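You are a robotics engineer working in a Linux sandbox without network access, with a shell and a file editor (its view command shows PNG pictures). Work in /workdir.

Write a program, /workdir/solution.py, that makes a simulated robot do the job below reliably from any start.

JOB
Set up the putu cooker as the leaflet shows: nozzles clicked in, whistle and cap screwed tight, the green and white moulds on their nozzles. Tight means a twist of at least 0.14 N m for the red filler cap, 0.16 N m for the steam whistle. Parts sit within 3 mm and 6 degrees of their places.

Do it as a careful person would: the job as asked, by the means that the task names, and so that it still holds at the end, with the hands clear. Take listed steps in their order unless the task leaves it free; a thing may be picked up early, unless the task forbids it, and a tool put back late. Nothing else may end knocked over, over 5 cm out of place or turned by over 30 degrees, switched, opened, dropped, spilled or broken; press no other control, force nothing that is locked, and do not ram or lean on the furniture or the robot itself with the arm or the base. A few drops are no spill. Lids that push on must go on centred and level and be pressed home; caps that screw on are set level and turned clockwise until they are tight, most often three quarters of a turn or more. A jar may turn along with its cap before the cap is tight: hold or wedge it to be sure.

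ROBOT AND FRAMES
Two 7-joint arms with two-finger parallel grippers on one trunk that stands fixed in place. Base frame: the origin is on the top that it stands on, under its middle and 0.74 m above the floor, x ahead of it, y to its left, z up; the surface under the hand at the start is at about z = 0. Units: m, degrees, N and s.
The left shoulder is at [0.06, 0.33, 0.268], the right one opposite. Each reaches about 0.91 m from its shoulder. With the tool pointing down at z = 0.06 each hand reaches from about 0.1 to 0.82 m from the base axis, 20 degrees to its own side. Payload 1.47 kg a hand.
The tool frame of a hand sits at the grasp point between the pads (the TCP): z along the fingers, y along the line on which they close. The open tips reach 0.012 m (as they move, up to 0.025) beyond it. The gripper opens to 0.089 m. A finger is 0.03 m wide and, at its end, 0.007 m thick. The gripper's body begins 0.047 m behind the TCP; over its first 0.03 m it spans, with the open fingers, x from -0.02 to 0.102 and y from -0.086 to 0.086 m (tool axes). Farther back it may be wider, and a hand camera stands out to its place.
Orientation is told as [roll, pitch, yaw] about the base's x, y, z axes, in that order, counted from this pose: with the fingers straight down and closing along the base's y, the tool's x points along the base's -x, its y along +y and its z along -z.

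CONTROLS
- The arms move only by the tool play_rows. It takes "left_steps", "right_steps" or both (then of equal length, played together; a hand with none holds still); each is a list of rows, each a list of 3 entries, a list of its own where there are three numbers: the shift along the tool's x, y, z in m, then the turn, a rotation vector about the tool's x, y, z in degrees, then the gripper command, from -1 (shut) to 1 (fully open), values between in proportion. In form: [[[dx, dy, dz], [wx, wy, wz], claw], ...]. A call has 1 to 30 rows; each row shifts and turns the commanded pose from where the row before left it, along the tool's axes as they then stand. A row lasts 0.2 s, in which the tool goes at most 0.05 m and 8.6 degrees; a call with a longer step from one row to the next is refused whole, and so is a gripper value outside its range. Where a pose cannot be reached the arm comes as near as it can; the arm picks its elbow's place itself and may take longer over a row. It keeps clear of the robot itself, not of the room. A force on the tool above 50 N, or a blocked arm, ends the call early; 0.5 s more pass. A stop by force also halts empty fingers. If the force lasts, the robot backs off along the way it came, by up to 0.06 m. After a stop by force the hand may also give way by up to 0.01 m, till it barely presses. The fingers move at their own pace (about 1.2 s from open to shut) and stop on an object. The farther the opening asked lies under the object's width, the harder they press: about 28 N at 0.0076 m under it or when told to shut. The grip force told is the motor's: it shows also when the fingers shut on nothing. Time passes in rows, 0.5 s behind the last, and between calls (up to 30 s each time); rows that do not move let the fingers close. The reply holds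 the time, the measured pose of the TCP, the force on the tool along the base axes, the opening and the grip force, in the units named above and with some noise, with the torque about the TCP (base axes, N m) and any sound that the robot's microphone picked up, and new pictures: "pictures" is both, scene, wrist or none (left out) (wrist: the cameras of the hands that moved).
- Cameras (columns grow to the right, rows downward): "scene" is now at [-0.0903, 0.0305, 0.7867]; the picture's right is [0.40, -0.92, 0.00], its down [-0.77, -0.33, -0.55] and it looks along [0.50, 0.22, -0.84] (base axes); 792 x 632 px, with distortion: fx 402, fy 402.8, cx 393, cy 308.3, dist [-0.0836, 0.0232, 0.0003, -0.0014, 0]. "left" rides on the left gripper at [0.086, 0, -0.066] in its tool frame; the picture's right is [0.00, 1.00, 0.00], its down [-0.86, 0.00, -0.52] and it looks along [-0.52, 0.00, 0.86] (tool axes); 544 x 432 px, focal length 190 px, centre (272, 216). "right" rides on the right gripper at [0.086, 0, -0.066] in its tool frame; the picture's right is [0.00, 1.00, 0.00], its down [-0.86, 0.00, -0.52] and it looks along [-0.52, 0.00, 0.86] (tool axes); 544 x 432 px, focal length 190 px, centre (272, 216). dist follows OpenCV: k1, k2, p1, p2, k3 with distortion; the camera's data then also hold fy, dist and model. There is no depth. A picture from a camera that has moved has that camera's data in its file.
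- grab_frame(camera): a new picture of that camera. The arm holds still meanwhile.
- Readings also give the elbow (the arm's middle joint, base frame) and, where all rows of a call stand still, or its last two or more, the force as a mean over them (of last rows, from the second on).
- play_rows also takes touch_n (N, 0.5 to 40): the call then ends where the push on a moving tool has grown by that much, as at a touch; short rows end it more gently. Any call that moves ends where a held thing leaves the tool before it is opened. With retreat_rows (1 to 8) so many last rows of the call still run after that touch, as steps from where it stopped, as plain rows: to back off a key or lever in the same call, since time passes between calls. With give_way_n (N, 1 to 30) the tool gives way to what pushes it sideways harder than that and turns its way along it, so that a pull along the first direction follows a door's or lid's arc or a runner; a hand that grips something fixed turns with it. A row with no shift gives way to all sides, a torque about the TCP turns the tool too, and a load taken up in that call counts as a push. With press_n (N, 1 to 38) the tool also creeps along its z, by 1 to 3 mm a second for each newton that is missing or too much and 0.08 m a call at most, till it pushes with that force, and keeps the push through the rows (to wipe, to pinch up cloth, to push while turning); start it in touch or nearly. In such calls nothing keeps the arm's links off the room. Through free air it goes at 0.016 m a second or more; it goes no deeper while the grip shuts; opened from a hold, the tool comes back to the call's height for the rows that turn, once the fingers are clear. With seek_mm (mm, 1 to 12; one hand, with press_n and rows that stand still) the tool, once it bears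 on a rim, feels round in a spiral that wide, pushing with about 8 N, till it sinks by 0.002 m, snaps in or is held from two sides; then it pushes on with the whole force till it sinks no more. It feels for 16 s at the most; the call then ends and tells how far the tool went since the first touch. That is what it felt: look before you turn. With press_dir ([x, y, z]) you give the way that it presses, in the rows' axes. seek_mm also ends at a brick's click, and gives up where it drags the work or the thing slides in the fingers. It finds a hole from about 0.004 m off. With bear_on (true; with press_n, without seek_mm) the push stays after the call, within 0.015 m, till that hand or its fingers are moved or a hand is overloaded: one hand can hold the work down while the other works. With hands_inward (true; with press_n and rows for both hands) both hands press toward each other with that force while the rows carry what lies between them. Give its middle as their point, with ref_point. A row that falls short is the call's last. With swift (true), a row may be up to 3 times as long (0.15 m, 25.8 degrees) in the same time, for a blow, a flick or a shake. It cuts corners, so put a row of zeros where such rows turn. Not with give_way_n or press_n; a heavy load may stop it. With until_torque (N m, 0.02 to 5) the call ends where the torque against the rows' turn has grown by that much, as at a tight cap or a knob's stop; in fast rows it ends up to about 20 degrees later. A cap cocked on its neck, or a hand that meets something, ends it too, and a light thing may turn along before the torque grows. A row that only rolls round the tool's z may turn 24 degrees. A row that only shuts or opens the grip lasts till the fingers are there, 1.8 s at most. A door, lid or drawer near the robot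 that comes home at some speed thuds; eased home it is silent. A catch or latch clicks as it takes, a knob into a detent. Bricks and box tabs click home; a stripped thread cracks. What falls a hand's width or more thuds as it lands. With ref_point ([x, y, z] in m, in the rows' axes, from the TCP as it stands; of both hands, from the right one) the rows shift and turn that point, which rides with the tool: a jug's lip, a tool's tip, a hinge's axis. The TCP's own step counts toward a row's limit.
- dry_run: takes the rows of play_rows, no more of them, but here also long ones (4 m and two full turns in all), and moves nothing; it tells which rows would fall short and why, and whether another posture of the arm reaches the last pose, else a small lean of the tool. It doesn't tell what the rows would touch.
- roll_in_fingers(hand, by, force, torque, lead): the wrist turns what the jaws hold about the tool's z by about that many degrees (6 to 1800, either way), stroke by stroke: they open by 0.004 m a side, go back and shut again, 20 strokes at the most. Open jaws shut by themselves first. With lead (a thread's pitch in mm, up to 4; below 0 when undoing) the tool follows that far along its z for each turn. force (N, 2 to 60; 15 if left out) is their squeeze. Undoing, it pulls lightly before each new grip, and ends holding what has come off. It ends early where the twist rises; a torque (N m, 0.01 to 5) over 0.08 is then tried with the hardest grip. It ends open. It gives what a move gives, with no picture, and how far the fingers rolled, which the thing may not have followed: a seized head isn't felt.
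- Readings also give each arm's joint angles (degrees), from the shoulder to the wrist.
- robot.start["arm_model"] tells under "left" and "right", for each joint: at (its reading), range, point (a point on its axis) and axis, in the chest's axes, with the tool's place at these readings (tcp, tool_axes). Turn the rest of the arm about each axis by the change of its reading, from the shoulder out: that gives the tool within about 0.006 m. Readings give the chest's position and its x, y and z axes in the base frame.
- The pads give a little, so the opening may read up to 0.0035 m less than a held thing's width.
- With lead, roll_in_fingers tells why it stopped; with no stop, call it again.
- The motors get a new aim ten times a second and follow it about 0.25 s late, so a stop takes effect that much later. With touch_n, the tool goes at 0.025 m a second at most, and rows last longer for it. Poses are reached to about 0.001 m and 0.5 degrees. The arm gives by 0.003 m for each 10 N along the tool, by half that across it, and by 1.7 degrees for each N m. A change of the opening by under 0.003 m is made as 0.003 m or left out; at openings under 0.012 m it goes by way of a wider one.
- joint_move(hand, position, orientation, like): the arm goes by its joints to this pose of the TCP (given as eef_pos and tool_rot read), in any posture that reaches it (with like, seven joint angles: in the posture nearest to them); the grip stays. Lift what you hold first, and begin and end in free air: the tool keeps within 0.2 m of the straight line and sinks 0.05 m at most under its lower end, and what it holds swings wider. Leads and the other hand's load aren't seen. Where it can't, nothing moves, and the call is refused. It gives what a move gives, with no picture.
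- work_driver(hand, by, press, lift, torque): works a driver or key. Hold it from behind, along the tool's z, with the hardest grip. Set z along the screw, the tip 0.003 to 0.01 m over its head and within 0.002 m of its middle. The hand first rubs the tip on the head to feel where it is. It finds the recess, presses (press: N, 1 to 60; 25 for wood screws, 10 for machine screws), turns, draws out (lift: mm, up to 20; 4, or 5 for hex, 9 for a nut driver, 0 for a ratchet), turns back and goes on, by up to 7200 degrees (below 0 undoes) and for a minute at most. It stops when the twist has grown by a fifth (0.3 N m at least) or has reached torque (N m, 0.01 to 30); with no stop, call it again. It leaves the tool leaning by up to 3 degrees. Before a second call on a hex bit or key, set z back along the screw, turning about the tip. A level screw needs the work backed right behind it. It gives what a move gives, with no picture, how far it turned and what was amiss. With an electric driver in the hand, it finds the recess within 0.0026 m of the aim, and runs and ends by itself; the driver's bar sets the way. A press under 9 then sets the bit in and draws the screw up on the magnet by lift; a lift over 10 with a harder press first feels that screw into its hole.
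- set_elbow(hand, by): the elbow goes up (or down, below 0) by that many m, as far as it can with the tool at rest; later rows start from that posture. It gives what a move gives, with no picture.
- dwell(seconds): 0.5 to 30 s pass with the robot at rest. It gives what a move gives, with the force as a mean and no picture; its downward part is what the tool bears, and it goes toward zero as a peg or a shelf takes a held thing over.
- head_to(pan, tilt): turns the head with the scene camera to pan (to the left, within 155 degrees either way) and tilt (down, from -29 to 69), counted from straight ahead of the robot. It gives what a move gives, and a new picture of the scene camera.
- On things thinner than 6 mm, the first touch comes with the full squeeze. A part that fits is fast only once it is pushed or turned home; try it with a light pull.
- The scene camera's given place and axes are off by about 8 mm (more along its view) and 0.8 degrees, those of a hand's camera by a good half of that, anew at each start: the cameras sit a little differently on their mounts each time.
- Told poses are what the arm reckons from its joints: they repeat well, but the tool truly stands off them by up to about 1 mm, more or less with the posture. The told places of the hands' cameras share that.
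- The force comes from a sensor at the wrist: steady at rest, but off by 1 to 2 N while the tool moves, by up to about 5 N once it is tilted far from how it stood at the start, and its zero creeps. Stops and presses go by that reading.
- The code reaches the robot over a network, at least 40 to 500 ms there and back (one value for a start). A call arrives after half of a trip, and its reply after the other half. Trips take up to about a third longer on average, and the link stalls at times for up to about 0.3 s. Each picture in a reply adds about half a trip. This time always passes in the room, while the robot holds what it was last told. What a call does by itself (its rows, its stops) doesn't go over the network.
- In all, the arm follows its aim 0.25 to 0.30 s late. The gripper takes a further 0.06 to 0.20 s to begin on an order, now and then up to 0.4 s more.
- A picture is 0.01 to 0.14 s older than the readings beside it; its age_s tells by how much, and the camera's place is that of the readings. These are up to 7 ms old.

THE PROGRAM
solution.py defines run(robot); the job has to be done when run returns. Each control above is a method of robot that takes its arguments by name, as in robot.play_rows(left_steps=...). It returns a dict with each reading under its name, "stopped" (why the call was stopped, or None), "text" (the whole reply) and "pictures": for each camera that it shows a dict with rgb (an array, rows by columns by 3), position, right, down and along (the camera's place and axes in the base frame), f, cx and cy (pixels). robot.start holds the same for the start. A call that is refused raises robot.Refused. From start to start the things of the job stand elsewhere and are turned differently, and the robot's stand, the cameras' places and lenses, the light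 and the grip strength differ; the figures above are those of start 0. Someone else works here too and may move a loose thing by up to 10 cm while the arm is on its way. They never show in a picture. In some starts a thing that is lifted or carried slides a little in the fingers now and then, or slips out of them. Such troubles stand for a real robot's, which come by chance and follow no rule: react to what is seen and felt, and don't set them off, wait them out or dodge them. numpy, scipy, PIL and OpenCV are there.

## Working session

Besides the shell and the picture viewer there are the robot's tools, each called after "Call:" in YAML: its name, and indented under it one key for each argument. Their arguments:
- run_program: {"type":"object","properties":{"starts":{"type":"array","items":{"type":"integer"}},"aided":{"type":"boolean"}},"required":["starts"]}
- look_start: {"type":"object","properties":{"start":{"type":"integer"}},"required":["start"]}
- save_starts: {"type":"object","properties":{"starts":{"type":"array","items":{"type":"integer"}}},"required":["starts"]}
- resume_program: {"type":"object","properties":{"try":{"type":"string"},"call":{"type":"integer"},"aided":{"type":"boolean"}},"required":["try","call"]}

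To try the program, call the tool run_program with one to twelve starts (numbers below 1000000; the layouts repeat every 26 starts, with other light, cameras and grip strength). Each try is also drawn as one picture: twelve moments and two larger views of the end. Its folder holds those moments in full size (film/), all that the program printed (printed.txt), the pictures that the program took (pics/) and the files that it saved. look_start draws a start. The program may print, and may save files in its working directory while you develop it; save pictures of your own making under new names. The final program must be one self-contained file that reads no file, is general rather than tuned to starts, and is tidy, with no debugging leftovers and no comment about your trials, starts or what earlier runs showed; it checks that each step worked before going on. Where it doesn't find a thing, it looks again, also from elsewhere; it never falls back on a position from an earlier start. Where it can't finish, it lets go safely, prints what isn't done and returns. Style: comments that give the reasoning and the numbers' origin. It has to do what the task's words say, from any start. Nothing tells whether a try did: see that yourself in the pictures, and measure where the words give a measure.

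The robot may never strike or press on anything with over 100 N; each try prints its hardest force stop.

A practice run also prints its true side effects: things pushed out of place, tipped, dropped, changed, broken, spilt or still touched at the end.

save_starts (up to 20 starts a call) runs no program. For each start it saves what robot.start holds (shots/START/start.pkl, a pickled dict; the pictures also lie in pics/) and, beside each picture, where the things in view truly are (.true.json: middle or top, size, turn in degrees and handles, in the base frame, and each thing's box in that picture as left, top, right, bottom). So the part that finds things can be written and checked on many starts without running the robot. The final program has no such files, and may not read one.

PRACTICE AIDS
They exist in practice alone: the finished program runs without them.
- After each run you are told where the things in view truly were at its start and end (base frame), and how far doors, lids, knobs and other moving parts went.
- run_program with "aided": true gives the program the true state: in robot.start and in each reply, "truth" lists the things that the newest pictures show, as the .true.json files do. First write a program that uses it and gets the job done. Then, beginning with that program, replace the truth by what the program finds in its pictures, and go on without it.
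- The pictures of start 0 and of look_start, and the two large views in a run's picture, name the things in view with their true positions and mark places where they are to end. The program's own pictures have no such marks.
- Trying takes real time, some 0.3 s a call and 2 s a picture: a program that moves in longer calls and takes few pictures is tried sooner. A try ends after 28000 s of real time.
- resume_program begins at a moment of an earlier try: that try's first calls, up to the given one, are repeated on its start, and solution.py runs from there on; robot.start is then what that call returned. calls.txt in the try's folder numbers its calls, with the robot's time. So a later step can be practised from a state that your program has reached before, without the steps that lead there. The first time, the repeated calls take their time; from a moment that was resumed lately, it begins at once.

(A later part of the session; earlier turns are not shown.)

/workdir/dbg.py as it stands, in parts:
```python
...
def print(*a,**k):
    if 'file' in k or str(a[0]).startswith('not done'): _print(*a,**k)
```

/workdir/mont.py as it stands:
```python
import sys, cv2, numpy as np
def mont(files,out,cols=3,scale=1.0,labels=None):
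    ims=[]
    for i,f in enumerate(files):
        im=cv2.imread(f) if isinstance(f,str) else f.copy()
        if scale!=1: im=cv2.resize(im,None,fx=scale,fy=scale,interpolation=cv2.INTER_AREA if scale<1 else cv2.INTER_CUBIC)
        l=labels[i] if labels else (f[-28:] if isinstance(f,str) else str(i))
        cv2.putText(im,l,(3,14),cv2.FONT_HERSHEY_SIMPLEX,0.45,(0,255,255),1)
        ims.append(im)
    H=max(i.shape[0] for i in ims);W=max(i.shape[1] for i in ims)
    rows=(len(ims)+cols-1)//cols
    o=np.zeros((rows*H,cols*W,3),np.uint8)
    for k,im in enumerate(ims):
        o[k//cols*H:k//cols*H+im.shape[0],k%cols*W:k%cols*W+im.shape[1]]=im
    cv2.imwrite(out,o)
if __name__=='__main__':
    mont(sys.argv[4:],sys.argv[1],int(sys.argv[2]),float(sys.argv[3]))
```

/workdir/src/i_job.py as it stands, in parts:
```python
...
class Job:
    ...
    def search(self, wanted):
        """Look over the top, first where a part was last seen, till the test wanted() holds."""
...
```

View /workdir/runs/037_start42/film.png

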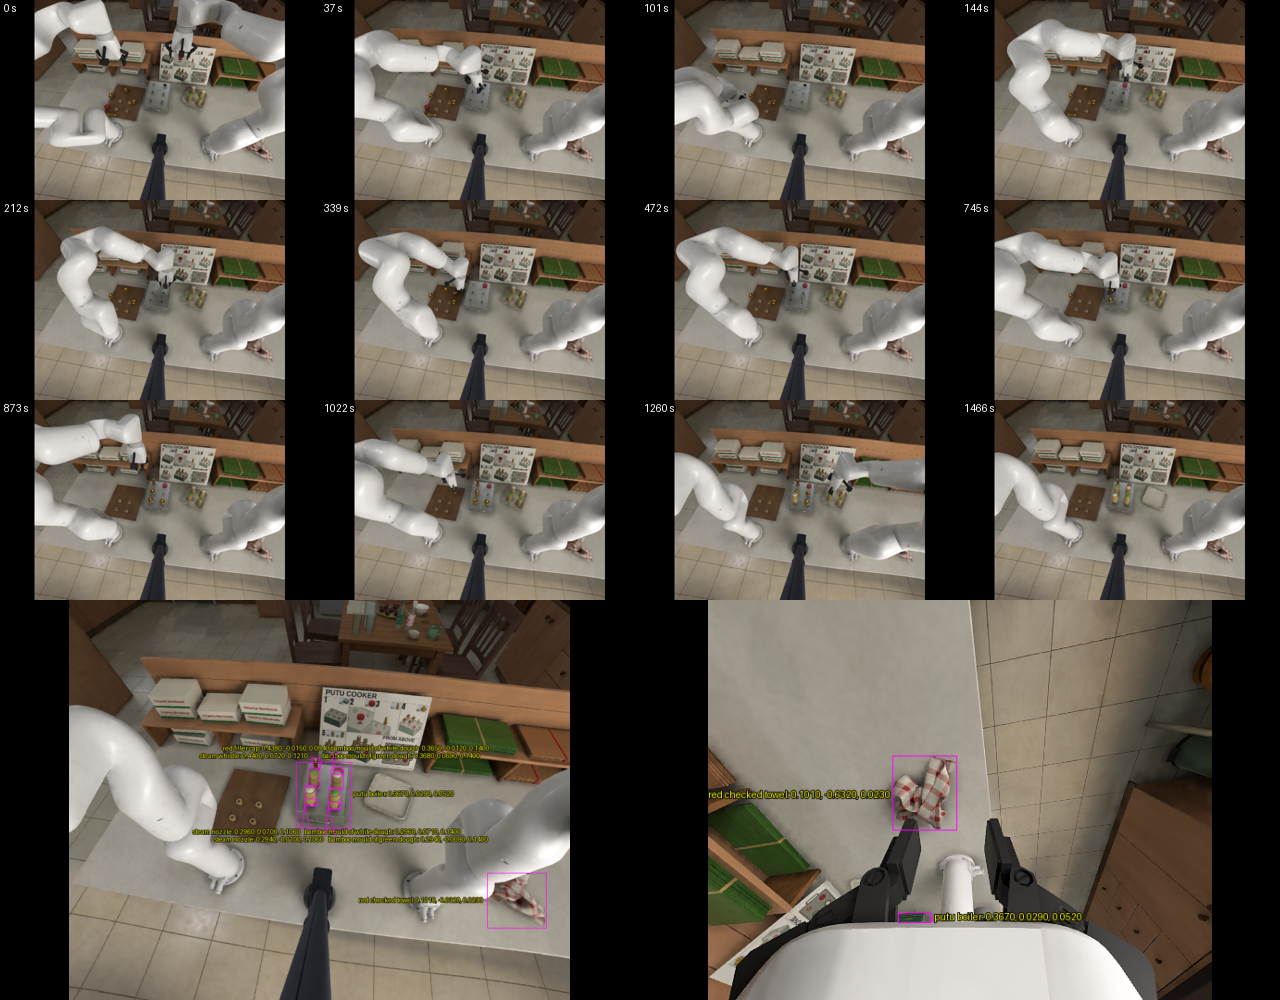

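```bash
cd /workdir && python3 sm.py 037 200; grep -n -B3 -A12 "PUSHED" runs/037_start42/log.txt | cut -c1-200 | head -50
```

```text
== 037_start42
[92 p21 254s]  rolled 862 62 [0.4397 0.017  0.1135] True
[123 p27 324s]  closed  left w 0.0255 pitch 110 cost 1.19 lean 20 [ -33.  -31.   -2.  177.    7.   53. -120.]
[131 p27 342s]  relayed [0.3986 0.2408 0.0235] 95
[146 p31 369s]  closed  left w 0.0156 pitch 70 cost 1.07 lean 27 [ 12.  -4.   0. 160.  79.  20.  59.]
[197 p35 554s]  rolled 1101 1 [0.4414 0.1039 0.1183] True
[199 p35 569s]  rolled 17 17 [0.4414 0.1042 0.1189] True
[219 p40 598s] found nozzle [0.3113 0.2399 0.0275] 34 err[ 0.3 -0.1  0.5] tilt 34.0/35
[235 p42 630s]  sight () True prior err[ 1.6 -1.   1.4] tilt 0.1/1 score 0.5 dfoot [-0.3 -0.   0.3] dpitch -0.1 err[ 1.3 -0.8  1.2] tilt 0.2/1 B[0.3681 0.0605] -1.56 err[ 0.1 -0.5]
[323 p62 799s]  sight () True prior err[ 1.3 -0.5  1.1] tilt 0.2/1 score 0.47 dfoot [0. 0. 0.] dpitch -0.0 err[ 1.3 -0.5  1.1] tilt 0.2/1 B[0.3684 0.0609] -1.55 err[ 0.4 -0.1]
[363 p70 874s] found nozzle [0.5193 0.1605 0.0153] 124 err[ 0.3 -0.5  0.3] tilt 124.4/124
[363 p70 874s] SETBACK  w 0.0269 nozzle there is no way to get at it @ ['pick_up', 'push_clear', 'slide_boiler']
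[372 p73 895s] found nozzle [0.5192 0.1602 0.0149] 120 err[ 0.2 -0.8 -0.1] tilt 119.8/124
[387 p75 933s]  PUSHED nozzle [0.5192 0.1602 0.0149] -> [0.5192 0.1602 0.0149]
[403 p78 957s] found nozzle [0.5191 0.1613 0.0143] 123 err[ 0.1  0.3 -0.7] tilt 123.0/124
[415 p79 987s]  closed ROUGH left w 0.0336 pitch 141 cost 4.96 lean 18 [  14.   18.    5.  140.   -4.    4. -157.]
[422 p79 1004s]  relayed [0.3985 0.2482 0.0241] 125
[428 p82 1014s] found nozzle [0.3967 0.2495 0.0262] 124 err[-0.3  0.5  1.2] tilt 124.5/124
[439 p83 1042s]  closed  left w 0.0396 pitch -90 cost 0.5 lean 34 [ 23.  21.  -2. 123. -11.  69. 167.]
[445 p83 1058s]  relayed [0.3986 0.3476 0.0287] 50
[455 p86 1073s] found nozzle [0.4093 0.3483 0.0276] 35 err[0.3 0.3 0.6] tilt 34.9/35
[629 p124 1397s]  sight () True prior err[ 0.7  0.9 -1.3] tilt 0.2/0 score 0.54 dfoot [-0.4  0.1 -0.2] dpitch 0.3 err[ 0.6  0.6 -1.1] tilt 0.3/0 B[0.3671 0.0287] -1.90 err[ 0.1 -0.3]
[666 p134 1466s] end cpu 164
== 037_start68
[94 p21 259s]  rolled 862 62 [0.4393 0.0171 0.1138] True
[125 p27 323s]  closed  left w 0.0269 pitch 110 cost 1.19 lean 20 [ -33.  -31.   -1.  177.    6.   53. -119.]
[133 p27 342s]  relayed [0.3949 0.2402 0.0224] 95
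[149 p31 371s]  closed  left w 0.0155 pitch 70 cost 1.07 lean 26 [ 12.  -4.  -0. 161.  76.  20.  60.]
[158 p33 386s]  sight (0.1034,) True prior err[0.6 0.2 0.1] tilt 0.1/0 score 0.89 dfoot [ 0.2 -0.  -0. ] dpitch 0.0 err[0.7 0.1 0.3] tilt 0.1/0 B[0.3687 0.0616] -1.69 err[0.7 0.6]
[205 p36 564s]  rolled 1117 17 [0.4414 0.1053 0.1195] True
[207 p36 579s]  rolled 17 17 [0.4414 0.1052 0.1192] True
[227 p41 610s] found nozzle [0.3122 0.2396 0.0272] 35 err[ 0.2 -0.4  0.2] tilt 35.4/35
[362 p71 874s] found nozzle [0.5194 0.1612 0.0164] 121 err[0.4 0.2 1.4] tilt 121.2/124
[362 p71 874s] SETBACK  w 0.0265 nozzle there is no way to get at it @ ['pick_up', 'push_clear', 'slide_boiler']
[379 p74 907s] found nozzle [0.5194 0.1611 0.0164] 122 err[0.4 0.1 1.4] tilt 122.3/124
[396 p76 948s]  PUSHED nozzle [0.5194 0.1611 0.0164] -> [0.5194 0.1611 0.0164]
[409 p79 968s] found nozzle [0.5195 0.1611 0.0157] 123 err[0.5 0.1 0.7] tilt 122.9/124
[425 p80 1005s]  closed ROUGH left w 0.0269 pitch 156 cost 4.41 lean 13 [  20.   16.   -0.  137.   12.   14. -164.]
[432 p80 1022s]  relayed [0.3942 0.2489 0.0319] 124
[439 p83 1033s] found nozzle [0.3856 0.2535 0.0262] 125 err[ 0.6 -0.5  0.2] tilt 124.7/123
[450 p84 1061s]  closed  left w 0.0399 pitch -90 cost 0.5 lean 34 [ 21.  19.  -1. 126. -11.  68. 168.]
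[456 p84 1078s]  relayed [0.3946 0.3479 0.03  ] 50
[466 p87 1094s] found nozzle [0.3956 0.3507 0.0276] 34 err[ 0.6 -0.3  0.6] tilt 34.4/35
[678 p135 1495s] end cpu 161
== 037_start94
[95 p21 251s]  rolled 863 63 [0.4388 0.0171 0.1146] True
[123 p27 309s]  closed  left w 0.0269 pitch 110 cost 1.19 lean 20 [ -34.  -31.    0.  178.    7.   53. -118.]
[131 p27 327s]  relayed [0.3927 0.2406 0.0232] 95
[146 p31 354s]  closed  left w 0.0156 pitch 70 cost 1.07 lean 26 [ -2.  -0.   6. 154.  50.  34.  51.]
[197 p35 538s]  rolled 1101 1 [0.441  0.104  0.1178] True
[219 p40 580s] found nozzle [0.3117 0.2399 0.0272] 35 err[-0.3 -0.1  0.2] tilt 34.6/35
[303 p55 736s]    STOPPED play_rows stopped in row 2 (left hand): the held thing left the tool; the commanded pose is now the measured one
   pecks 3
[358 p74 827s] SETBACK  w 0.0888 nozzle it doesn't stay in sight @ ['pick_up', 'find']
[399 p88 910s]  sight () True prior err[ 0.4  0.7 -0. ] tilt 0.2/0 score 0.45 dfoot [-0.1  0.  -0.3] dpitch -0.0 err[0.4 0.6 0.2] tilt 0.2/0 B[0.3682 0.0611] -1.57 err[0.2 0.1]
[456 p105 1012s] SETBACK  w 0.0888 nozzle it doesn't stay in sight @ ['pick_up', 'find']
[536 p135 1146s] found nozzle [0.5194 0.1615 0.0128] 123 err[ 0.4  0.5 -2.2] tilt 122.8/124
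[553 p137 1187s]  PUSHED nozzle [0.5194 0.1615 0.0128] -> [0.5194 0.1615 0.0128]
[585 p149 1244s] SETBACK  w 0.0888 nozzle it doesn't stay in sight @ ['pick_up', 'find']
[605 p152 1281s] found nozzle [0.5191 0.1617 0.014 ] 122 err[ 0.1  0.7 -1. ] tilt 122.0/124
[613 p153 1300s]  closed ROUGH left w 0.0297 pitch 147 cost 4.54 lean 16 [  20.   16.    0.  140.   -1.    8. -155.]
[620 p153 1316s]  relayed [0.3932 0.2489 0.0305] 125
[666 p170 1390s] SETBACK  w 0.0888 nozzle it doesn't stay in sight @ ['pick_up', 'find']
[675 p173 1411s] found nozzle [0.3908 0.2542 0.0256] 124 err[0.8 0.2 0.6] tilt 123.9/124
[682 p174 1429s]  closed  left w 0.0396 pitch 110 cost 0.8 lean 13 [ 12.   6.   4. 143. -10.  44. -21.]
[688 p174 1447s]  relayed [0.3932 0.3499 0.0298] 50
[697 p177 1460s] found nozzle [0.3898 0.3463 0.027 ] 33 err[-0.2  0.3  0. ] tilt 33.2/35
[858 p210 1745s]  sight () True prior err[ 0.7  0.3 -2.2] tilt 0.1/0 score 0.56 dfoot [-0.3  0.   0.2] dpitch 0.3 err[ 0.6  0.2 -2.3] tilt 0.3/0 B[0.3673 0.0287] -1.09 err[ 0.3 -0.3]
[895 p220 1815s] end cpu 234
54-[363 p70 874s] SETBACK  w 0.0269 nozzle there is no way to get at it @ ['pick_up', 'push_clear', 'slide_boiler']
55-[372 p73 895s] found nozzle [0.5192 0.1602 0.0149] 120 err[ 0.2 -0.8 -0.1] tilt 119.8/124
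56-[377 p73 918s]   touch 15 True foot 0.011 [0.  7.9 2.3]
57:[387 p75 933s]  PUSHED nozzle [0.5192 0.1602 0.0149] -> [0.5192 0.1602 0.0149]
58-[403 p78 957s] found nozzle [0.5191 0.1613 0.0143] 123 err[ 0.1  0.3 -0.7] tilt 123.0/124
59-[415 p79 987s]  closed ROUGH left w 0.0336 pitch 141 cost 4.96 lean 18 [  14.   18.    5.  140.   -4.    4. -157.]
60-[420 p79 1001s]   touch 3 False foot 0.0349 [-0.1  0.2  1. ]
61-[422 p79 1004s]  relayed [0.3985 0.2482 0.0241] 125
62-[428 p82 1014s] found nozzle [0.3967 0.2495 0.0262] 124 err[-0.3  0.5  1.2] tilt 124.5/124
63-[439 p83 1042s]  closed  left w 0.0396 pitch -90 cost 0.5 lean 34 [ 23.  21.  -2. 123. -11.  69. 167.]
64-[443 p83 1056s]   touch 3 False foot 0.0167 [ 0.1 -0.5  0.6]
65-[445 p83 1058s]  relayed [0.3986 0.3476 0.0287] 50
66-[455 p86 1073s] found nozzle [0.4093 0.3483 0.0276] 35 err[0.3 0.3 0.6] tilt 34.9/35
67-[462 p87 1089s]  closed  left w 0.0228 pitch 10 cost 0.48 lean 26 [  6.   7.   4. 142. -32.  48. -39.]
68-[467 p88 1102s]  sight () True prior err[ 1.  -0.8 -0.2] tilt 0.2/1 score 1.0 dfoot [ 0.1  0.1 -0.2] dpitch -0.1 err[ 1.  -0.7  0. ] tilt 0.1/1 B[0.3676 0.0285] -1.33 err[ 0.6 -0.5]
69-[469 p88 1106s]   touch 3 False foot 0.0966 [0.4 0.1 0.5]
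```

```bash
cd /workdir && cat t31.py t41.py | head -60; tail -22 dev.py; cat src/b_vision.py
```

```text
from dev import *
# t31.py RUN k1,k2,... [size zoom]: views with the believed loose parts and the true ones of interest
r=sys.argv[1];V={d['k']:d for d in runviews(r)};ims=[]
for k in eval(sys.argv[2]):
    d=V[k];v=rview(r,d);room=rroom(d);im=bgr(v)
    for p in room.loose+[q.moved(room.boiler) for q in room.fitted]: cv2.drawContours(im,cv2.findContours(v.silhouette(p),0,1)[0],-1,(255,255,0) if p in room.loose else (255,0,0),1)
    cv2.putText(im,f"{k} {d['by'][-4:]}",(5,20),0,.5,(0,0,255),1);ims.append(im)
    if k==eval(sys.argv[2])[-1]: print([(t['name'][-20:],t['centre'],t['tilt']) for t in d['truth'] if 'bamboo' in t['name']],[(p.name,p.centre,round(p.tilt)) for p in room.loose])
while len(ims)%3: ims.append(0*ims[0])
cv2.imwrite('m.png',np.vstack([np.hstack(ims[i:i+3]) for i in range(0,len(ims),3)]))
from t14 import *
def pview(f):
    j=json.load(open(f[:-4]+'.json'));j['rgb']=cv2.imread(f)[:,:,::-1]
    C=np.column_stack([j['right'],j['down'],j['along']]);R=Rot.from_matrix(C@np.array([[0,1,0],[-.857,0,-.515],[-.515,0,.857]])).as_matrix()
    return S.View(j,np.zeros(6),S.Pose(np.array(j['position'])-R@S.HAND_CAMERA,R),.027)
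def room16():
    room,arms,T=mkroom(16);room.boiler=S.flat_pose(.368,.062,-1.5);room.board=S.flat_pose(.315,.312,-93)
    views=[pview(f) for f in pics('035_start16')[:4]]
    room.board=S.find_board(views,room.board.p,.05,[85,87,89]);room.back,room.bay=S.find_back(views,room.board)
    room.fitted=list(S.STATIONS[:5]);room.doubt=.3
    room.parked=[S.Block(S.flat_pose(*arms[1].chain.shoulder[:2],0),(0,0),.6,.13)]
    return room,arms
if __name__=='__main__':
    room,arms=room16();print(room.back,room.bay,room.board.p)
    d=rundir('035_start16')
    views=[pview(f'{d}/pics/{k}_left.png') for k in (209,569,503)]
    part,sc=S.identify(room,views,np.array([.519,.161,.015]),'yellow');print(part.kind,part.centre,part.axis,part.tilt,sc)
    print([t for t in truths(16) if 'nozzle' in t['name'] and t['centre'][0]>.5])
    pickle.dump((room.back,room.bay,room.board.p,room.board.R,part.axis),open('data/r16.pkl','wb'))
import io
def snaps(r): return pickle.load(open(rundir(r)+'/snaps.pkl','rb'))
def loadjob(r,n):
    sn=[s for s in snaps(r) if s[0]<=n][-1]
    class U(pickle.Unpickler):
        def persistent_load(s,k): return S.STATIONS[k] if isinstance(k,int) else None if k=='robot' else getattr(S,k)
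    return U(io.BytesIO(sn[2])).load(),S.STATIONS[sn[1]]
def plan_img(room,extra=(),centre=(.3,.2),span=.5,size=700):
    im=np.full((size,size,3),255,np.uint8);k=size/2/span
    px=lambda P:np.round(np.stack([size/2-(np.asarray(P)[...,1]-centre[1])*k,size/2-(np.asarray(P)[...,0]-centre[0])*k],-1)).astype(np.int32)
    for b in room.blocks()+([S.Block(room.tray,S.TRAY_HALF,0)] if room.tray else []):
        if b.radius: cv2.circle(im,tuple(map(int,px(b.base.p))),int(b.radius*k),(90,90,90),1)
        else: cv2.polylines(im,[cv2.convexHull(px(b.corners()))],True,(90,90,90),1)
    for p in room.loose+room.pegs()+room.on_boiler():
        for q in px(p.cloud(.002)): cv2.circle(im,tuple(map(int,q)),0,{'cap':(0,0,255),'peg':(120,160,200),'mould':(0,160,0)}.get(p.kind,(0,140,200)))
    for P,c in extra: cv2.polylines(im,[cv2.convexHull(px(P))],True,c,1)
    return im
_lj=loadjob
def loadjob(r,n):
    job,st=_lj(r,n);new=S.Room([a.chain.shoulder for a in job.arms]);room=job.room;room.robot,room.guards=new.robot,new.guards
    room.parked=[S.Block(S.flat_pose(*a.chain.shoulder[:2],0),(0,0),.6,.13) for a in job.arms if a is not job.arm]
    return job,st


# ---------------------------------------------------------------- pictures

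def sample(image, uv):
    return map_coordinates(image, [uv[..., 1], uv[..., 0]], order=1, mode="nearest")


def ramp(value, low, high):
    return np.clip((value - low) / (high - low), 0, 1).astype(np.float32)


def fill_hull(mask, uv):
    """Paint the convex hull of these pixel places, to a sixteenth of a pixel."""
    corners = np.round(np.clip(uv, -2000, 3000) * 16).astype(np.int32)
    cv2.fillConvexPoly(mask, cv2.convexHull(corners), 1, shift=4)


def grown(mask, pixels):
    return cv2.dilate(mask, cv2.getStructuringElement(cv2.MORPH_ELLIPSE, (2 * pixels + 1,) * 2))


def white_balanced(rgb):
    """Take out the colour cast: the top and the boiler, which fill most of a picture, are grey."""
    log = np.log(rgb[::4, ::4] + 6).reshape(-1, 3)
    chroma = (log[:, [0, 2]] - log[:, [1]])[log.mean(1) > math.log(55)]
    cast = np.array([.03, -.04])
    for radius in (.2, .12, .08, .06):
        near = chroma[np.linalg.norm(chroma - cast, axis=1) < radius]
        if len(near) > 50:
            cast = np.median(near, axis=0)
    return rgb * np.exp([-cast[0], 0, -cast[1]]).astype(np.float32)


class View:
    """A picture as a pinhole view, with maps (0 to 1) of the colours that matter."""

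    def __init__(self, picture, mount, tool, width):
        self.focal = np.array([picture["f"], picture.get("fy", picture["f"])])
        self.middle = np.array([picture["cx"], picture["cy"]])
        rgb = picture["rgb"]
        axes = np.column_stack([picture["right"], picture["down"], picture["along"]])
        self.told = Pose(np.asarray(picture["position"], float), Rotation.from_matrix(axes).as_matrix())
        self.mount(mount)
        self.tool = tool
        self.shape = rgb.shape[:2]
        self.rgb = white_balanced(cv2.GaussianBlur(rgb.astype(np.float32), (0, 0), .7))
        self.grey = self.rgb.mean(2)
        r, g, b = cv2.split(self.rgb)
        # Brass and bamboo lack blue far more than wood does. Brightness counts only up to a
        # middle grey, so that the pale highlights on brass still pass.
        yellow = (g - b - .5 * np.abs(r - g)) / (np.minimum(g, 120) + 10)
        self.brass = ramp(yellow, .16, .30) * ramp((r - g) / (g + 10), -.08, 0)
        self.bamboo = ramp(yellow, .09, .17) * ramp((r - g) / (g + 10), -.05, .03)
        self.red = ramp((r - g - np.abs(g - b)) / (r + 10), .18, .42)
        self.green = ramp((g - r) / (g + 10), .05, .2) * ramp((g - b) / (g + 10), .15, .3)
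        self.wood = ramp((r - b) / (r + 10), .17, .27) * (1 - ramp(yellow, .14, .22)) * (1 - self.red)
        self.hidden = self._gripper_mask(width)

    def mount(self, error):
        """Correct the told pose by a shift and a small turn (rad), both in the camera's axes."""
        self.camera = self.told @ Pose(error[:3], Rotation.from_rotvec(error[3:]).as_matrix())

    def _gripper_mask(self, width):
        mask = np.zeros(self.shape, np.uint8)
        palm = lattice([-.02, .022], [-.086, .086], [-.075, -.045])
        for block in finger_blocks(width) + [palm]:
            fill_hull(mask, self.project(self.tool.apply(block)))
        return grown(mask, 4)

    def colour(self, kind):
        return {"cap": self.red, "mould": self.bamboo}.get(kind, self.brass)

    def project(self, points):
        local = (points - self.camera.p) @ self.camera.R
        return local[..., :2] / np.maximum(local[..., 2:], .005) * self.focal + self.middle

    def scale(self, point):
        """Pixels to a metre at this point."""
        return self.focal[0] / max((point - self.camera.p) @ self.camera.R[:, 2], .005)

    def inside(self, uv, margin=3):
        return ((uv >= margin) & (uv <= np.array(self.shape[::-1]) - 1 - margin)).all(-1)

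    def shows(self, points, hidden=None):
        uv = self.project(points)
        return self.inside(uv) & (sample(self.hidden if hidden is None else hidden, uv) == 0)

    def silhouette(self, part, corner=np.zeros(2), shape=None, zoom=1):
        """The part's mask, in the whole picture or in a window from corner on."""
        mask = np.zeros(shape or self.shape, np.uint8)
        rings = (self.project(part.rings(32)) - corner) * zoom
        for lower, upper in zip(rings, rings[1:]):
            fill_hull(mask, np.vstack([lower, upper]))
        return mask

    def window(self, part, margin):
        """Corner and shape of the box of pixels round a part."""
        uv = np.clip(self.project(part.rings(12)).reshape(-1, 2), -150, np.array(self.shape[::-1]) + 150)
        corner = np.floor(uv.min(0) - margin).astype(int)
        return corner, tuple((np.ceil(uv.max(0) + margin).astype(int) - corner)[::-1])

    def cover(self, parts, blocks=()):
        """What is hidden, with these parts and convex blocks (by their corners) as well."""
        mask = np.zeros(self.shape, np.uint8)
        for part in parts:
            mask |= self.silhouette(part)
        for block in blocks:
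            if ((block - self.camera.p) @ self.camera.R[:, 2]).min() > .01:
                fill_hull(mask, self.project(block))
        return grown(mask, 2) | self.hidden

    def rectified(self, image, xs, ys, z):
        """The image as seen on a grid of the level z (rows along x), and where it is known."""
        points = lattice(xs, ys, [z]).reshape(len(xs), len(ys), 3)
        return sample(image, self.project(points)), self.shows(points)


def cut(image, corner, shape, outside):
    """A window of an image that may reach over its border."""
    shift = np.array([[1., 0, -corner[0]], [0, 1., -corner[1]]])
    return cv2.warpAffine(image, shift, shape[::-1], flags=cv2.INTER_NEAREST, borderValue=outside)


# ---------------------------------------------------------------- outlines

@dataclass
class Edges:
    """Points of a model, and the lines in a view on which they were seen."""
    view: View
    points: np.ndarray
    seen: np.ndarray
    normal: np.ndarray

    def misfit(self, motion=None):
        points = self.points if motion is None else motion.apply(self.points)
        return ((self.view.project(points) - self.seen) * self.normal).sum(1)


def across(view, points, tangents):
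    """Pixel places of points on a curve, and the curve's unit normals in the picture."""
    uv = view.project(points)
    along = unit(view.project(points + 1e-4 * tangents) - uv)
    return uv, along[:, ::-1] * [1, -1]


def outline(part, view):
    """Points on the part's outline, their pixel places and their outward normals."""
    eye = part.pose.inverse().apply(view.camera.p)
    step = max(.0012, 2 / view.scale(part.centre))
    points, tangents = [], []
    for radius, height in part.profile:
        ring = circle(radius, height, max(10, int(6.3 * radius / step)))
        points.append(ring)
        tangents.append(np.cross(UP, ring) / radius)
    for (r0, h0), (r1, h1) in zip(part.profile, part.profile[1:]):
        if h1 - h0 < .003:
            continue
        # A cone's two limbs lie where its tangent plane passes through the eye.
        cosine = (r0 - (r0 - r1) / (h1 - h0) * (eye[2] - h0)) / (math.hypot(*eye[:2]) + 1e-9)
        for side in (-1, 1) if abs(cosine) < 1 else ():
            a = math.atan2(eye[1], eye[0]) + side * math.acos(cosine)
            ends = np.array([[r * math.cos(a), r * math.sin(a), h] for r, h in ((r0, h0), (r1, h1))])
            limb = np.linspace(*ends, int((h1 - h0) / step) + 3)[1:-1]
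            points.append(limb)
            tangents.append(np.tile(unit(ends[1] - ends[0]), (len(limb), 1)))
    points = part.pose.apply(np.vstack(points))
    uv, normal = across(view, points, np.vstack(tangents) @ part.pose.R.T)
    corner, shape = view.window(part, 5)
    mask = view.silhouette(part, corner, (3 * shape[0], 3 * shape[1]), zoom=3)
    covered = [sample(mask, (uv + k * normal - corner) * 3).astype(int) for k in (-.8, .8, -3, 3)]
    flip = covered[1] > covered[0]
    keep = (covered[0] != covered[1]) & (np.where(flip, covered[2], covered[3]) == 0)
    return points[keep], uv[keep], np.where(flip[:, None], -normal, normal)[keep]


def search_lines(uv, normal, reach):
    """Places along each normal, a quarter pixel apart."""
    return uv[:, None] + np.arange(-reach, reach + .01, .25)[None, :, None] * normal[:, None]


def peaks(lines, strength, floor):
    """The strongest place on each line, between the samples, and whether it is a clear one."""
    rows, best = np.arange(len(lines)), strength.argmax(1)
    k = np.clip(best, 1, strength.shape[1] - 2)
    before, at, after = strength[rows, k - 1], strength[rows, k], strength[rows, k + 1]
    shift = np.clip(.5 * (before - after) / np.minimum(before - 2 * at + after, -1e-9), -1, 1)
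    return lines[rows, k] + shift[:, None] * (lines[:, 1] - lines[:, 0]), (best == k) & (at > floor)


def colour_edges(view, colour, points, uv, normal, reach, hidden):
    """Where the colour ends along each normal; the steepest change in RGB pins the place."""
    keep = view.inside(uv) & (sample(hidden, uv) == 0)
    points, uv, normal = points[keep], uv[keep], normal[keep]
    lines, n = search_lines(uv, normal, reach), normal[:, None]
    drop = sum(sample(colour, lines - k * n) - sample(colour, lines + k * n) for k in (1.5, 2.5)) / 2
    steep = np.sqrt(sum((sample(view.rgb[..., c], lines + .6 * n) - sample(view.rgb[..., c], lines - .6 * n)) ** 2
                        for c in range(3)))
    seen, clear = peaks(lines, ramp(drop, .25, .8) * steep, 2)
    clear &= sample(hidden, seen + 2 * normal) == 0
    return Edges(view, points[clear], seen[clear], normal[clear])


def level_circle(view, centre, radius, axes=np.eye(3)):
    """Points of a circle, their pixel places and their outward normals."""
    ring = circle(radius, 0, 32)
    points = centre + ring @ axes.T
    uv, normal = across(view, points, np.cross(UP, ring) / radius @ axes.T)
    return points, uv, normal * np.sign(((uv - view.project(centre)) * normal).sum(1))[:, None]


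def rim_edges(view, centre, radius, reach, hidden):
    """Where the rim of a dark, level opening shows as a step in brightness."""
    points, uv, normal = level_circle(view, centre, radius)
    keep = view.inside(uv) & (sample(hidden, uv) == 0)
    points, uv, normal = points[keep], uv[keep], normal[keep]
    lines, n = search_lines(uv, normal, reach), normal[:, None]
    rise = sample(view.grey, lines + .6 * n) - sample(view.grey, lines - .6 * n)
    seen, clear = peaks(lines, rise, 5)
    return Edges(view, points[clear], seen[clear], normal[clear])


def top_disc(part, view):
    """The rim of a nozzle's black opening or a mould's dough, if the top faces the camera.

    The normals point inwards, that is, out of the part's colour.
    """
    if part.kind not in TOP_DISC or unit(view.camera.p - part.top) @ part.axis < .45:
        return None
    if TOP_DISC[part.kind] * view.scale(part.top) < 2.5:
        return None
    points, uv, normal = level_circle(view, part.top, TOP_DISC[part.kind], part.pose.R)
    return points, uv, -normal


def part_edges(part, view, reach, hidden):
    curves = [outline(part, view), top_disc(part, view)]
    return [colour_edges(view, view.colour(part.kind), *curve, reach, hidden) for curve in curves if curve]


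def robust_fit(residuals, size, scale):
    return least_squares(residuals, np.zeros(size), loss="cauchy", f_scale=scale, x_scale=1e-3, max_nfev=12).x


def fit_part(part, views, hidden, reaches=(5, 3, 2, 2), axes=np.eye(3), slack=(.02,) * 3 + (30,) * 3):
    """Move a part till its outline lies on the edges in all views.

    slack tells how far it is expected to shift along and turn about the axes;
    0 holds it. A move of that size weighs as much as a misfit of five pixels.
    """
    first, slack = part, np.array(slack, float) * np.repeat([1, math.pi / 180], 3)
    free = np.flatnonzero(slack)
    total = np.zeros(len(free))

    def motion(x):
        full = np.zeros(6)
        full[free] = x
        R = Rotation.from_rotvec(axes @ full[3:]).as_matrix()
        return Pose(first.centre + axes @ full[:3] - R @ first.centre, R)

    for reach in reaches:
        edges = [e for view, mask in zip(views, hidden) for e in part_edges(part, view, reach, mask)]
        if sum(len(e.points) for e in edges) < 12:
            break
        back = motion(total).inverse()

        def residuals(x):
            step = motion(total + x) @ back
            prior = np.repeat((total + x) / slack[free], 25)
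            return np.concatenate([e.misfit(step) for e in edges] + [prior])

        total = total + robust_fit(residuals, len(free), reach / 3)
        part = first.moved(motion(total))
    return part


def agreement(part, view, hidden, least=.35):
    """The share of the part's outline (and top disc) on which a view shows an edge of its colour.

    Edges may lie 1.2 pixels or 0.9 mm off. None if the view shows under 12 points of it, or
    less than the share least.
    """
    tolerance = max(1.2, .0009 * view.scale(part.centre))
    shown = borne_out = total = 0
    for points, uv, normal in filter(None, (outline(part, view), top_disc(part, view))):
        keep = view.inside(uv) & (sample(hidden, uv) == 0) & (sample(hidden, uv + 3 * normal) == 0)
        edges = colour_edges(view, view.colour(part.kind), points[keep], uv[keep], normal[keep],
                             tolerance + 1, hidden)
        borne_out += ramp(np.abs(edges.misfit()), tolerance + .5, tolerance - .5).sum()
        shown, total = shown + keep.sum(), total + len(uv)
    return float(borne_out / shown) if shown >= max(12, least * total) else None


def support(part, views, hidden):
    """The agreement over the views that show the part, with weight on the worst, and their number."""
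    scores = [s for s in (agreement(part, v, h) for v, h in zip(views, hidden)) if s is not None]
    return ((np.mean(scores) + min(scores)) / 2 if scores else 0.), len(scores)


def fit_held(part, view, hidden, height_known):
    """Where a part sits between level jaws, if it may have slid down between them.

    The grasp tells its place to within 1 mm, and the few edges between the fingers can mislead.
    So a larger move counts only if the view bears it out far better.
    """
    def fitted(drop):
        fit = fit_part(part.at_height(part.foot[2] - drop), [view], [hidden], (4, 2, 2), level_axes(view.tool),
                       (.0015, .001, 0 if height_known else .003, 0, 2, 0))
        moved = max(math.dist(fit.foot, part.foot), math.dist(fit.top, part.top))
        return (agreement(fit, view, hidden, .15) or 0) - 15 * moved, moved, fit

    best = fitted(0)
    if best[0] < .6 and not height_known:
        best = max(best, *map(fitted, (.003, .006, .009)), key=lambda entry: entry[0])
    score, moved, fit = best
    return fit if moved < .001 or score > max(.5, (agreement(part, view, hidden, 0) or 0) + .3) else part


# The tilts in which each part rests on a flat surface or against an edge.
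REST_TILTS = {"cap": (0, 28, 60, 90), "whistle": (0, 75, 97, 115), "nozzle": (0, 35, 65, 95, 123),
              "mould": (0, 90)}


def match_part(kind, views, hidden, near, reach, levels):
    """The best match for a part with its middle within reach of near, at one of these heights.

    For each axis the outline is slid over every view at once; the best few are then fitted.
    Returns the part and its support.
    """
    steps = np.arange(-reach, reach + 1e-6, .002)
    centres = lattice(near[0] + steps, near[1] + steps, levels)
    middle = centres.mean(0)
    maps = []
    for view, mask in zip(views, hidden):
        shifts = view.project(centres) - view.project(middle)
        evidence = (2 * view.colour(kind) - 1) * (mask == 0)
        maps.append((view, evidence.astype(np.float32), shifts, int(min(np.abs(shifts).max(), 120)) + 2))
    ranked = []
    for tilt in REST_TILTS[kind]:
        for azimuth in np.linspace(0, 360, max(1, round(18 * math.sin(math.radians(tilt)))), endpoint=False):
            guess = Part(kind, middle, UP).centred(middle, direction(tilt, azimuth))
            total = np.zeros(len(centres))
            for view, evidence, shifts, pad in maps:
                corner, shape = view.window(guess, 4)
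                mask = view.silhouette(guess, corner, shape)
                field = cut(evidence, corner - pad, (shape[0] + 2 * pad, shape[1] + 2 * pad), 0)
                scores = cv2.matchTemplate(field, mask.astype(np.float32), cv2.TM_CCORR)
                total += sample(scores, shifts + pad) / view.scale(middle) ** 2
            ranked.append((total.max(), guess.centred(centres[total.argmax()], guess.axis)))
    ranked.sort(key=lambda entry: -entry[0])
    tried = []
    for _, guess in ranked:
        if len(tried) < 3 and all(angle_between(guess.axis, other.axis) > 30 for other in tried):
            tried.append(guess)
    fits = [fit_part(guess, views, hidden) for guess in tried]
    return max(((part, support(part, views, hidden)[0]) for part in fits), key=lambda entry: entry[1])
```

```bash
cd /workdir && sed -n 1,4p runs/037_start94/log.txt | cut -c1-700; awk -F'[][ ]' '$2>=295 && $2<=680' runs/037_start94/log.txt | grep -v touch | cut -c1-330
```

```text
[29 p9 43s] calibrate left True [-0.0049  0.0003 -0.0064 -0.0072  0.0005  0.0012]
[38 p13 74s] survey B[0.3682 0.0611] -1.56 err[0.2 0.1] back 0.543 tray [ 0.4159 -0.2306  0.    ] 11 [('nozzle', [0.363, -0.253, 0.02], 46), ('green mould', [0.393, -0.179, 0.041], 0), ('white mould', [0.467, -0.206, 0.041], 0), ('white mould', [0.439, -0.282, 0.04], 0), ('green mould', [0.364, -0.255, 0.041], 0), ('nozzle', [0.409, 0.332, 0.028], 0), ('nozzle', [0.336, 0.434, 0.029], 0), ('cap', [0.236, 0.435, 0.018], 0), ('whistle', [0.182, 0.373, 0.022], 95), ('nozzle', [0.519, 0.161, 0.017], 122), ('nozzle', [0.312, 0.24, 0.027], 34)]
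[46 p16 89s] found cap [0.2361 0.4347 0.0184] 0 err[ 0.1 -0.3 -0.6] tilt 0.0/0
[54 p17 106s]  closed  left w 0.0368 pitch -10 cost 0.57 lean 10 [-37. -25.   0. 176.  14.  36.  41.]
[295 p54 720s]  inspect nozzle 0.0929 score 0.67 err[ 0.2 -0.   0.7] tilt 0.0/0 B[0.3681 0.061 ] -1.60 err[ 0.1 -0. ]
[303 p55 736s]    STOPPED play_rows stopped in row 2 (left hand): the held thing left the tool; the commanded pose is now the measured one
[304 p55 740s]    heard snap play_rows
[311 p57 753s]  inspect nozzle 0.0875 score 0.66 err[ 0.2 -0.   0.3] tilt 0.0/0 B[0.3681 0.061 ] -1.62 err[ 0.1 -0. ]
[329 p62 782s] calibrate right True [ 0.0012  0.0026  0.0018  0.0006 -0.0019 -0.0015]
[358 p74 827s] SETBACK  w 0.0888 nozzle it doesn't stay in sight @ ['pick_up', 'find']
[387 p86 885s] found nozzle [0.3363 0.4346 0.0286] 0 err[-0.7  0.6 -0.4] tilt 0.0/0
[395 p87 903s]  closed  left w 0.0228 pitch 0 cost 0.33 lean 0 [-22. -12.   1. 164.   0.  28.  69.]
[399 p88 910s]  sight () True prior err[ 0.4  0.7 -0. ] tilt 0.2/0 score 0.45 dfoot [-0.1  0.  -0.3] dpitch -0.0 err[0.4 0.6 0.2] tilt 0.2/0 B[0.3682 0.0611] -1.57 err[0.2 0.1]
[409 p90 927s]  inspect nozzle 0.0915 score 0.85 err[ 0.2 -0.  -0.7] tilt 0.0/0 B[0.3682 0.061 ] -1.55 err[0.2 0. ]
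[417 p91 947s]    heard snap play_rows
[423 p93 957s]  inspect nozzle 0.0872 score 0.75 err[ 0.2 -0.2  0. ] tilt 0.0/0 B[0.3682 0.0609] -1.56 err[ 0.2 -0.1]
[456 p105 1012s] SETBACK  w 0.0888 nozzle it doesn't stay in sight @ ['pick_up', 'find']
[484 p117 1058s] SETBACK  w 0.0888 nozzle it doesn't stay in sight @ ['pick_up', 'find']
[513 p129 1106s] SETBACK  w 0.0888 nozzle it doesn't stay in sight @ ['pick_up', 'find']
[536 p135 1146s] found nozzle [0.5194 0.1615 0.0128] 123 err[ 0.4  0.5 -2.2] tilt 122.8/124
[553 p137 1187s]  PUSHED nozzle [0.5194 0.1615 0.0128] -> [0.5194 0.1615 0.0128]
[585 p149 1244s] SETBACK  w 0.0888 nozzle it doesn't stay in sight @ ['pick_up', 'find']
[605 p152 1281s] found nozzle [0.5191 0.1617 0.014 ] 122 err[ 0.1  0.7 -1. ] tilt 122.0/124
[613 p153 1300s]  closed ROUGH left w 0.0297 pitch 147 cost 4.54 lean 16 [  20.   16.    0.  140.   -1.    8. -155.]
[620 p153 1316s]  relayed [0.3932 0.2489 0.0305] 125
[638 p158 1341s] calibrate right True [ 0.0011  0.0025  0.0016  0.0003 -0.0014 -0.0014]
[666 p170 1390s] SETBACK  w 0.0888 nozzle it doesn't stay in sight @ ['pick_up', 'find']
[675 p173 1411s] found nozzle [0.3908 0.2542 0.0256] 124 err[0.8 0.2 0.6] tilt 123.9/124
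```

```bash
cd /workdir && python3 - <<'E'
import glob,re,collections
for f in sorted(glob.glob('runs/0[23]*/log.txt')):
    t=open(f).read()
    m=re.search(r'survey .*? (\d+) (\[\(.*)',t)
    if not m: continue
    L=eval(m[2]);c=collections.Counter(p[0].split()[-1] for p in L)
    n=t.count("stay in sight")
    if dict(c)!={'nozzle':4,'mould':4,'cap':1,'whistle':1} or n: print(f,dict(c),n)
E
grep -c "stay in sight" runs/035*/printed.txt; ls runs/0[23]*/log.txt | wc -l; python3 t31.py 037_start94 "(1,2,3,4,63,64)"
```

```text
runs/026_start2/log.txt {'mould': 4, 'cap': 1, 'whistle': 1, 'nozzle': 3} 3
runs/026_start3/log.txt {'mould': 4, 'whistle': 1, 'cap': 1, 'nozzle': 3} 0
runs/027_start14/log.txt {'mould': 3, 'cap': 1, 'nozzle': 4, 'whistle': 1} 0
runs/031_start7/log.txt {'mould': 4, 'nozzle': 4, 'whistle': 1, 'cap': 1} 18
runs/032_start12/log.txt {'mould': 4, 'nozzle': 4, 'whistle': 1, 'cap': 1} 26
runs/032_start9/log.txt {'mould': 4, 'cap': 1, 'nozzle': 4, 'whistle': 1} 24
runs/033_start26/log.txt {'mould': 3, 'whistle': 1, 'nozzle': 4, 'cap': 1} 0
runs/033_start34/log.txt {'mould': 3, 'whistle': 2, 'nozzle': 4, 'cap': 1} 0
runs/034_start31/log.txt {'mould': 3, 'nozzle': 4, 'whistle': 1, 'cap': 1} 0
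runs/034_start39/log.txt {'mould': 3, 'nozzle': 4, 'whistle': 1, 'cap': 1} 0
runs/037_start42/log.txt {'mould': 4, 'nozzle': 3, 'cap': 1, 'whistle': 1} 0
runs/037_start94/log.txt {'nozzle': 5, 'mould': 4, 'cap': 1, 'whistle': 1} 6
runs/035_start16/printed.txt:1
runs/035_start17/printed.txt:0
runs/035_start18/printed.txt:0
runs/035_start19/printed.txt:0
runs/035_start20/printed.txt:0
runs/035_start21/printed.txt:0
runs/035_start22/printed.txt:0
runs/035_start23/printed.txt:0
runs/035_start24/printed.txt:0
runs/035_start25/printed.txt:0
45
[('mould of green dough', [0.391, -0.179, 0.042], 0), ('mould of white dough', [0.466, -0.207, 0.042], 0), ('mould of white dough', [0.439, -0.282, 0.042], 0), ('mould of green dough', [0.364, -0.254, 0.042], 0)] [('nozzle', array([ 0.3627, -0.253 ,  0.0199]), 46), ('green mould', array([ 0.3926, -0.1792,  0.0409]), 0), ('white mould', array([ 0.4672, -0.2064,  0.0407]), 0), ('white mould', array([ 0.4392, -0.282 ,  0.0399]), 0), ('green mould', array([ 0.3638, -0.2545,  0.0407]), 0), ('nozzle', array([0.5187, 0.1613, 0.0169]), 122), ('nozzle', array([0.3367, 0.4349, 0.0285]), 0)]
```

View /workdir/m.png

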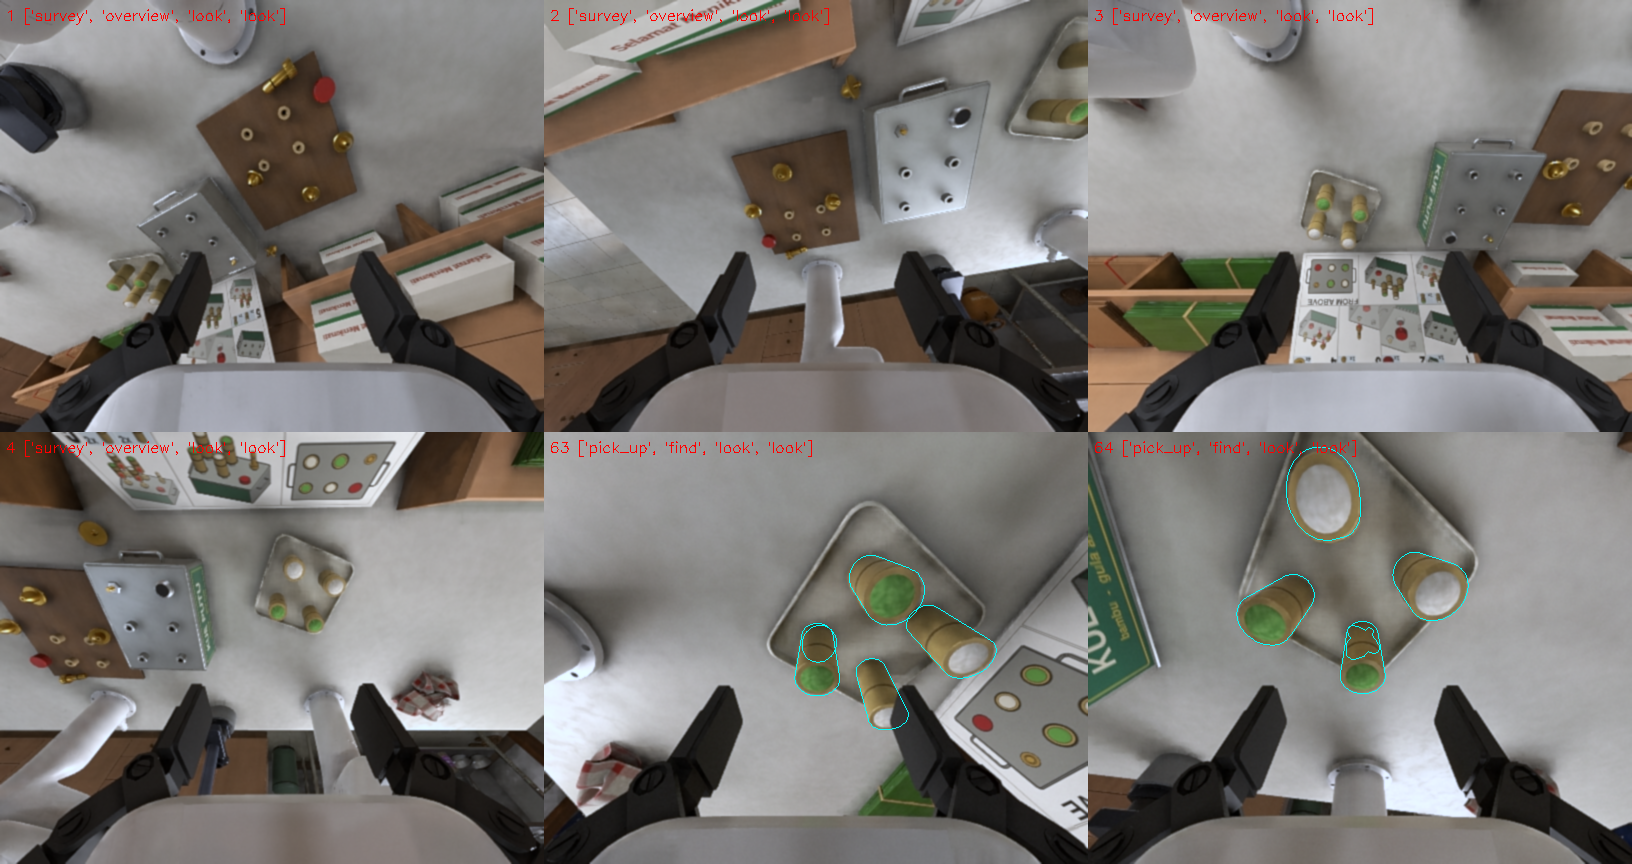

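```bash
cd /workdir && for r in 026_start2 031_start7 032_start12 032_start9; do echo == $r; grep -m2 -B3 "stay in sight" runs/$r/log.txt | cut -c1-260; done; cat runs/035_start16/printed.txt | head -20
```

```text
== 026_start2
[450 p100 1005s]  searched [('green mould', [0.381, -0.206, 0.04], 0), ('green mould', [0.383, -0.126, 0.041], 0), ('white mould', [0.463, -0.128, 0.041], 0), ('white mould', [0.461, -0.208, 0.041], 0), ('nozzle', [0.186, 0.485, 0.018], 0)]
[483 p115 1056s]  searched [('green mould', [0.381, -0.206, 0.04], 0), ('green mould', [0.383, -0.126, 0.041], 0), ('white mould', [0.463, -0.128, 0.041], 0), ('white mould', [0.461, -0.208, 0.041], 0), ('nozzle', [0.186, 0.486, 0.018], 0)]
[516 p130 1108s]  searched [('green mould', [0.381, -0.206, 0.04], 0), ('green mould', [0.383, -0.126, 0.041], 0), ('white mould', [0.463, -0.128, 0.041], 0), ('white mould', [0.461, -0.208, 0.041], 0), ('nozzle', [0.186, 0.486, 0.019], 0)]
[524 p133 1120s] SETBACK nozzle it doesn't stay in sight @ ['pick_up', 'find']
--
[582 p160 1210s]  searched [('green mould', [0.381, -0.206, 0.04], 0), ('green mould', [0.383, -0.126, 0.041], 0), ('white mould', [0.463, -0.128, 0.041], 0), ('white mould', [0.461, -0.208, 0.041], 0), ('nozzle', [0.186, 0.486, 0.018], 0)]
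[613 p175 1258s]  searched [('green mould', [0.381, -0.206, 0.04], 0), ('green mould', [0.383, -0.126, 0.041], 0), ('white mould', [0.463, -0.128, 0.041], 0), ('white mould', [0.461, -0.208, 0.041], 0), ('nozzle', [0.186, 0.486, 0.02], 4)]
[645 p190 1308s]  searched [('green mould', [0.381, -0.206, 0.04], 0), ('green mould', [0.383, -0.126, 0.041], 0), ('white mould', [0.463, -0.128, 0.041], 0), ('white mould', [0.461, -0.208, 0.041], 0), ('nozzle', [0.186, 0.485, 0.018], 0)]
[652 p193 1318s] SETBACK nozzle it doesn't stay in sight @ ['pick_up', 'find']
== 031_start7
[636 p139 1400s]    STOPPED play_rows stopped in row 5 (right hand): the held thing left the tool; the commanded pose is now the measured one
[637 p139 1403s] SETBACK  w 0.0 green mould it slipped out of the fingers @ ['pick_up', 'carry']
[645 p143 1415s]  searched [('white mould', [0.472, -0.199, 0.04], 0), ('green mould', [0.393, -0.211, 0.04], 0)]
[672 p155 1463s] SETBACK  w 0.0 green mould it doesn't stay in sight @ ['pick_up', 'find']
[687 p162 1487s]  searched [('cap', [0.32, 0.019, 0.092], 0), ('white mould', [0.472, -0.2, 0.04], 0), ('green mould', [0.393, -0.211, 0.04], 0)]
[708 p171 1526s] SETBACK  w 0.0 green mould it doesn't stay in sight @ ['pick_up', 'find']
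== 032_start12
[738 p149 1462s] INJECT drop mould [ 0.4261 -0.0598  0.2142] 0.48
[740 p149 1465s] SETBACK  w 0.0 green mould the arm was stopped on its way: the held thing left the tool @ ['_deliver', 'deliver', 'travel']
[752 p153 1483s]  searched [('mould', [0.513, 0.052, 0.018], 90), ('mould', [0.424, -0.194, 0.023], 92)]
[811 p173 1570s] SETBACK  w 0.0 green mould it doesn't stay in sight @ ['pick_up', 'find']
[879 p193 1669s] SETBACK  w 0.0 green mould it doesn't stay in sight @ ['pick_up', 'find']
== 032_start9
[1127 p174 1930s]  sight () True prior err[-0.2  0.3 -1.3] tilt 0.2/0 score 0.93 dfoot [-0.2 -0.2 -0.1] dpitch -0.1 err[-0.3  0.6 -1.1] tilt 0.2/0 B[0.3607 0.1388] -89.79 err[-0.3  0.8]
[1129 p174 1935s]   touch 3 False foot 0.1033 [-0.1 -0.4  0.4]
[1136 p176 1944s]  inspect green mould 0.1033 score 0.98 err[-0.6  0.2 -1.4] tilt 0.0/0 B[0.3606 0.1383] -89.84 err[-0.4  0.3]
[1218 p196 2066s] SETBACK  w 0.0476 white mould it doesn't stay in sight @ ['pick_up', 'find']
[1295 p216 2182s] SETBACK  w 0.0476 white mould it doesn't stay in sight @ ['pick_up', 'find']
nozzle: there is no way to get at it
nozzle: there is no way to get at it
nozzle: there is no way to get at it
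nozzle: it doesn't stay in sight
nozzle: there is no way to get at it
nozzle: there is no way to get at it
nozzle: there is no way to get at it
nozzle: there is no way to get at it
nozzle: there is no way to get at it
nozzle: there is no way to get at it
nozzle: there is no way to get at it
nozzle: there is no way to get at it
not done: the nozzle at [ 0.   -0.04] from the boiler's middle
not done: the white mould at [ 0.   -0.04] from the boiler's middle
```

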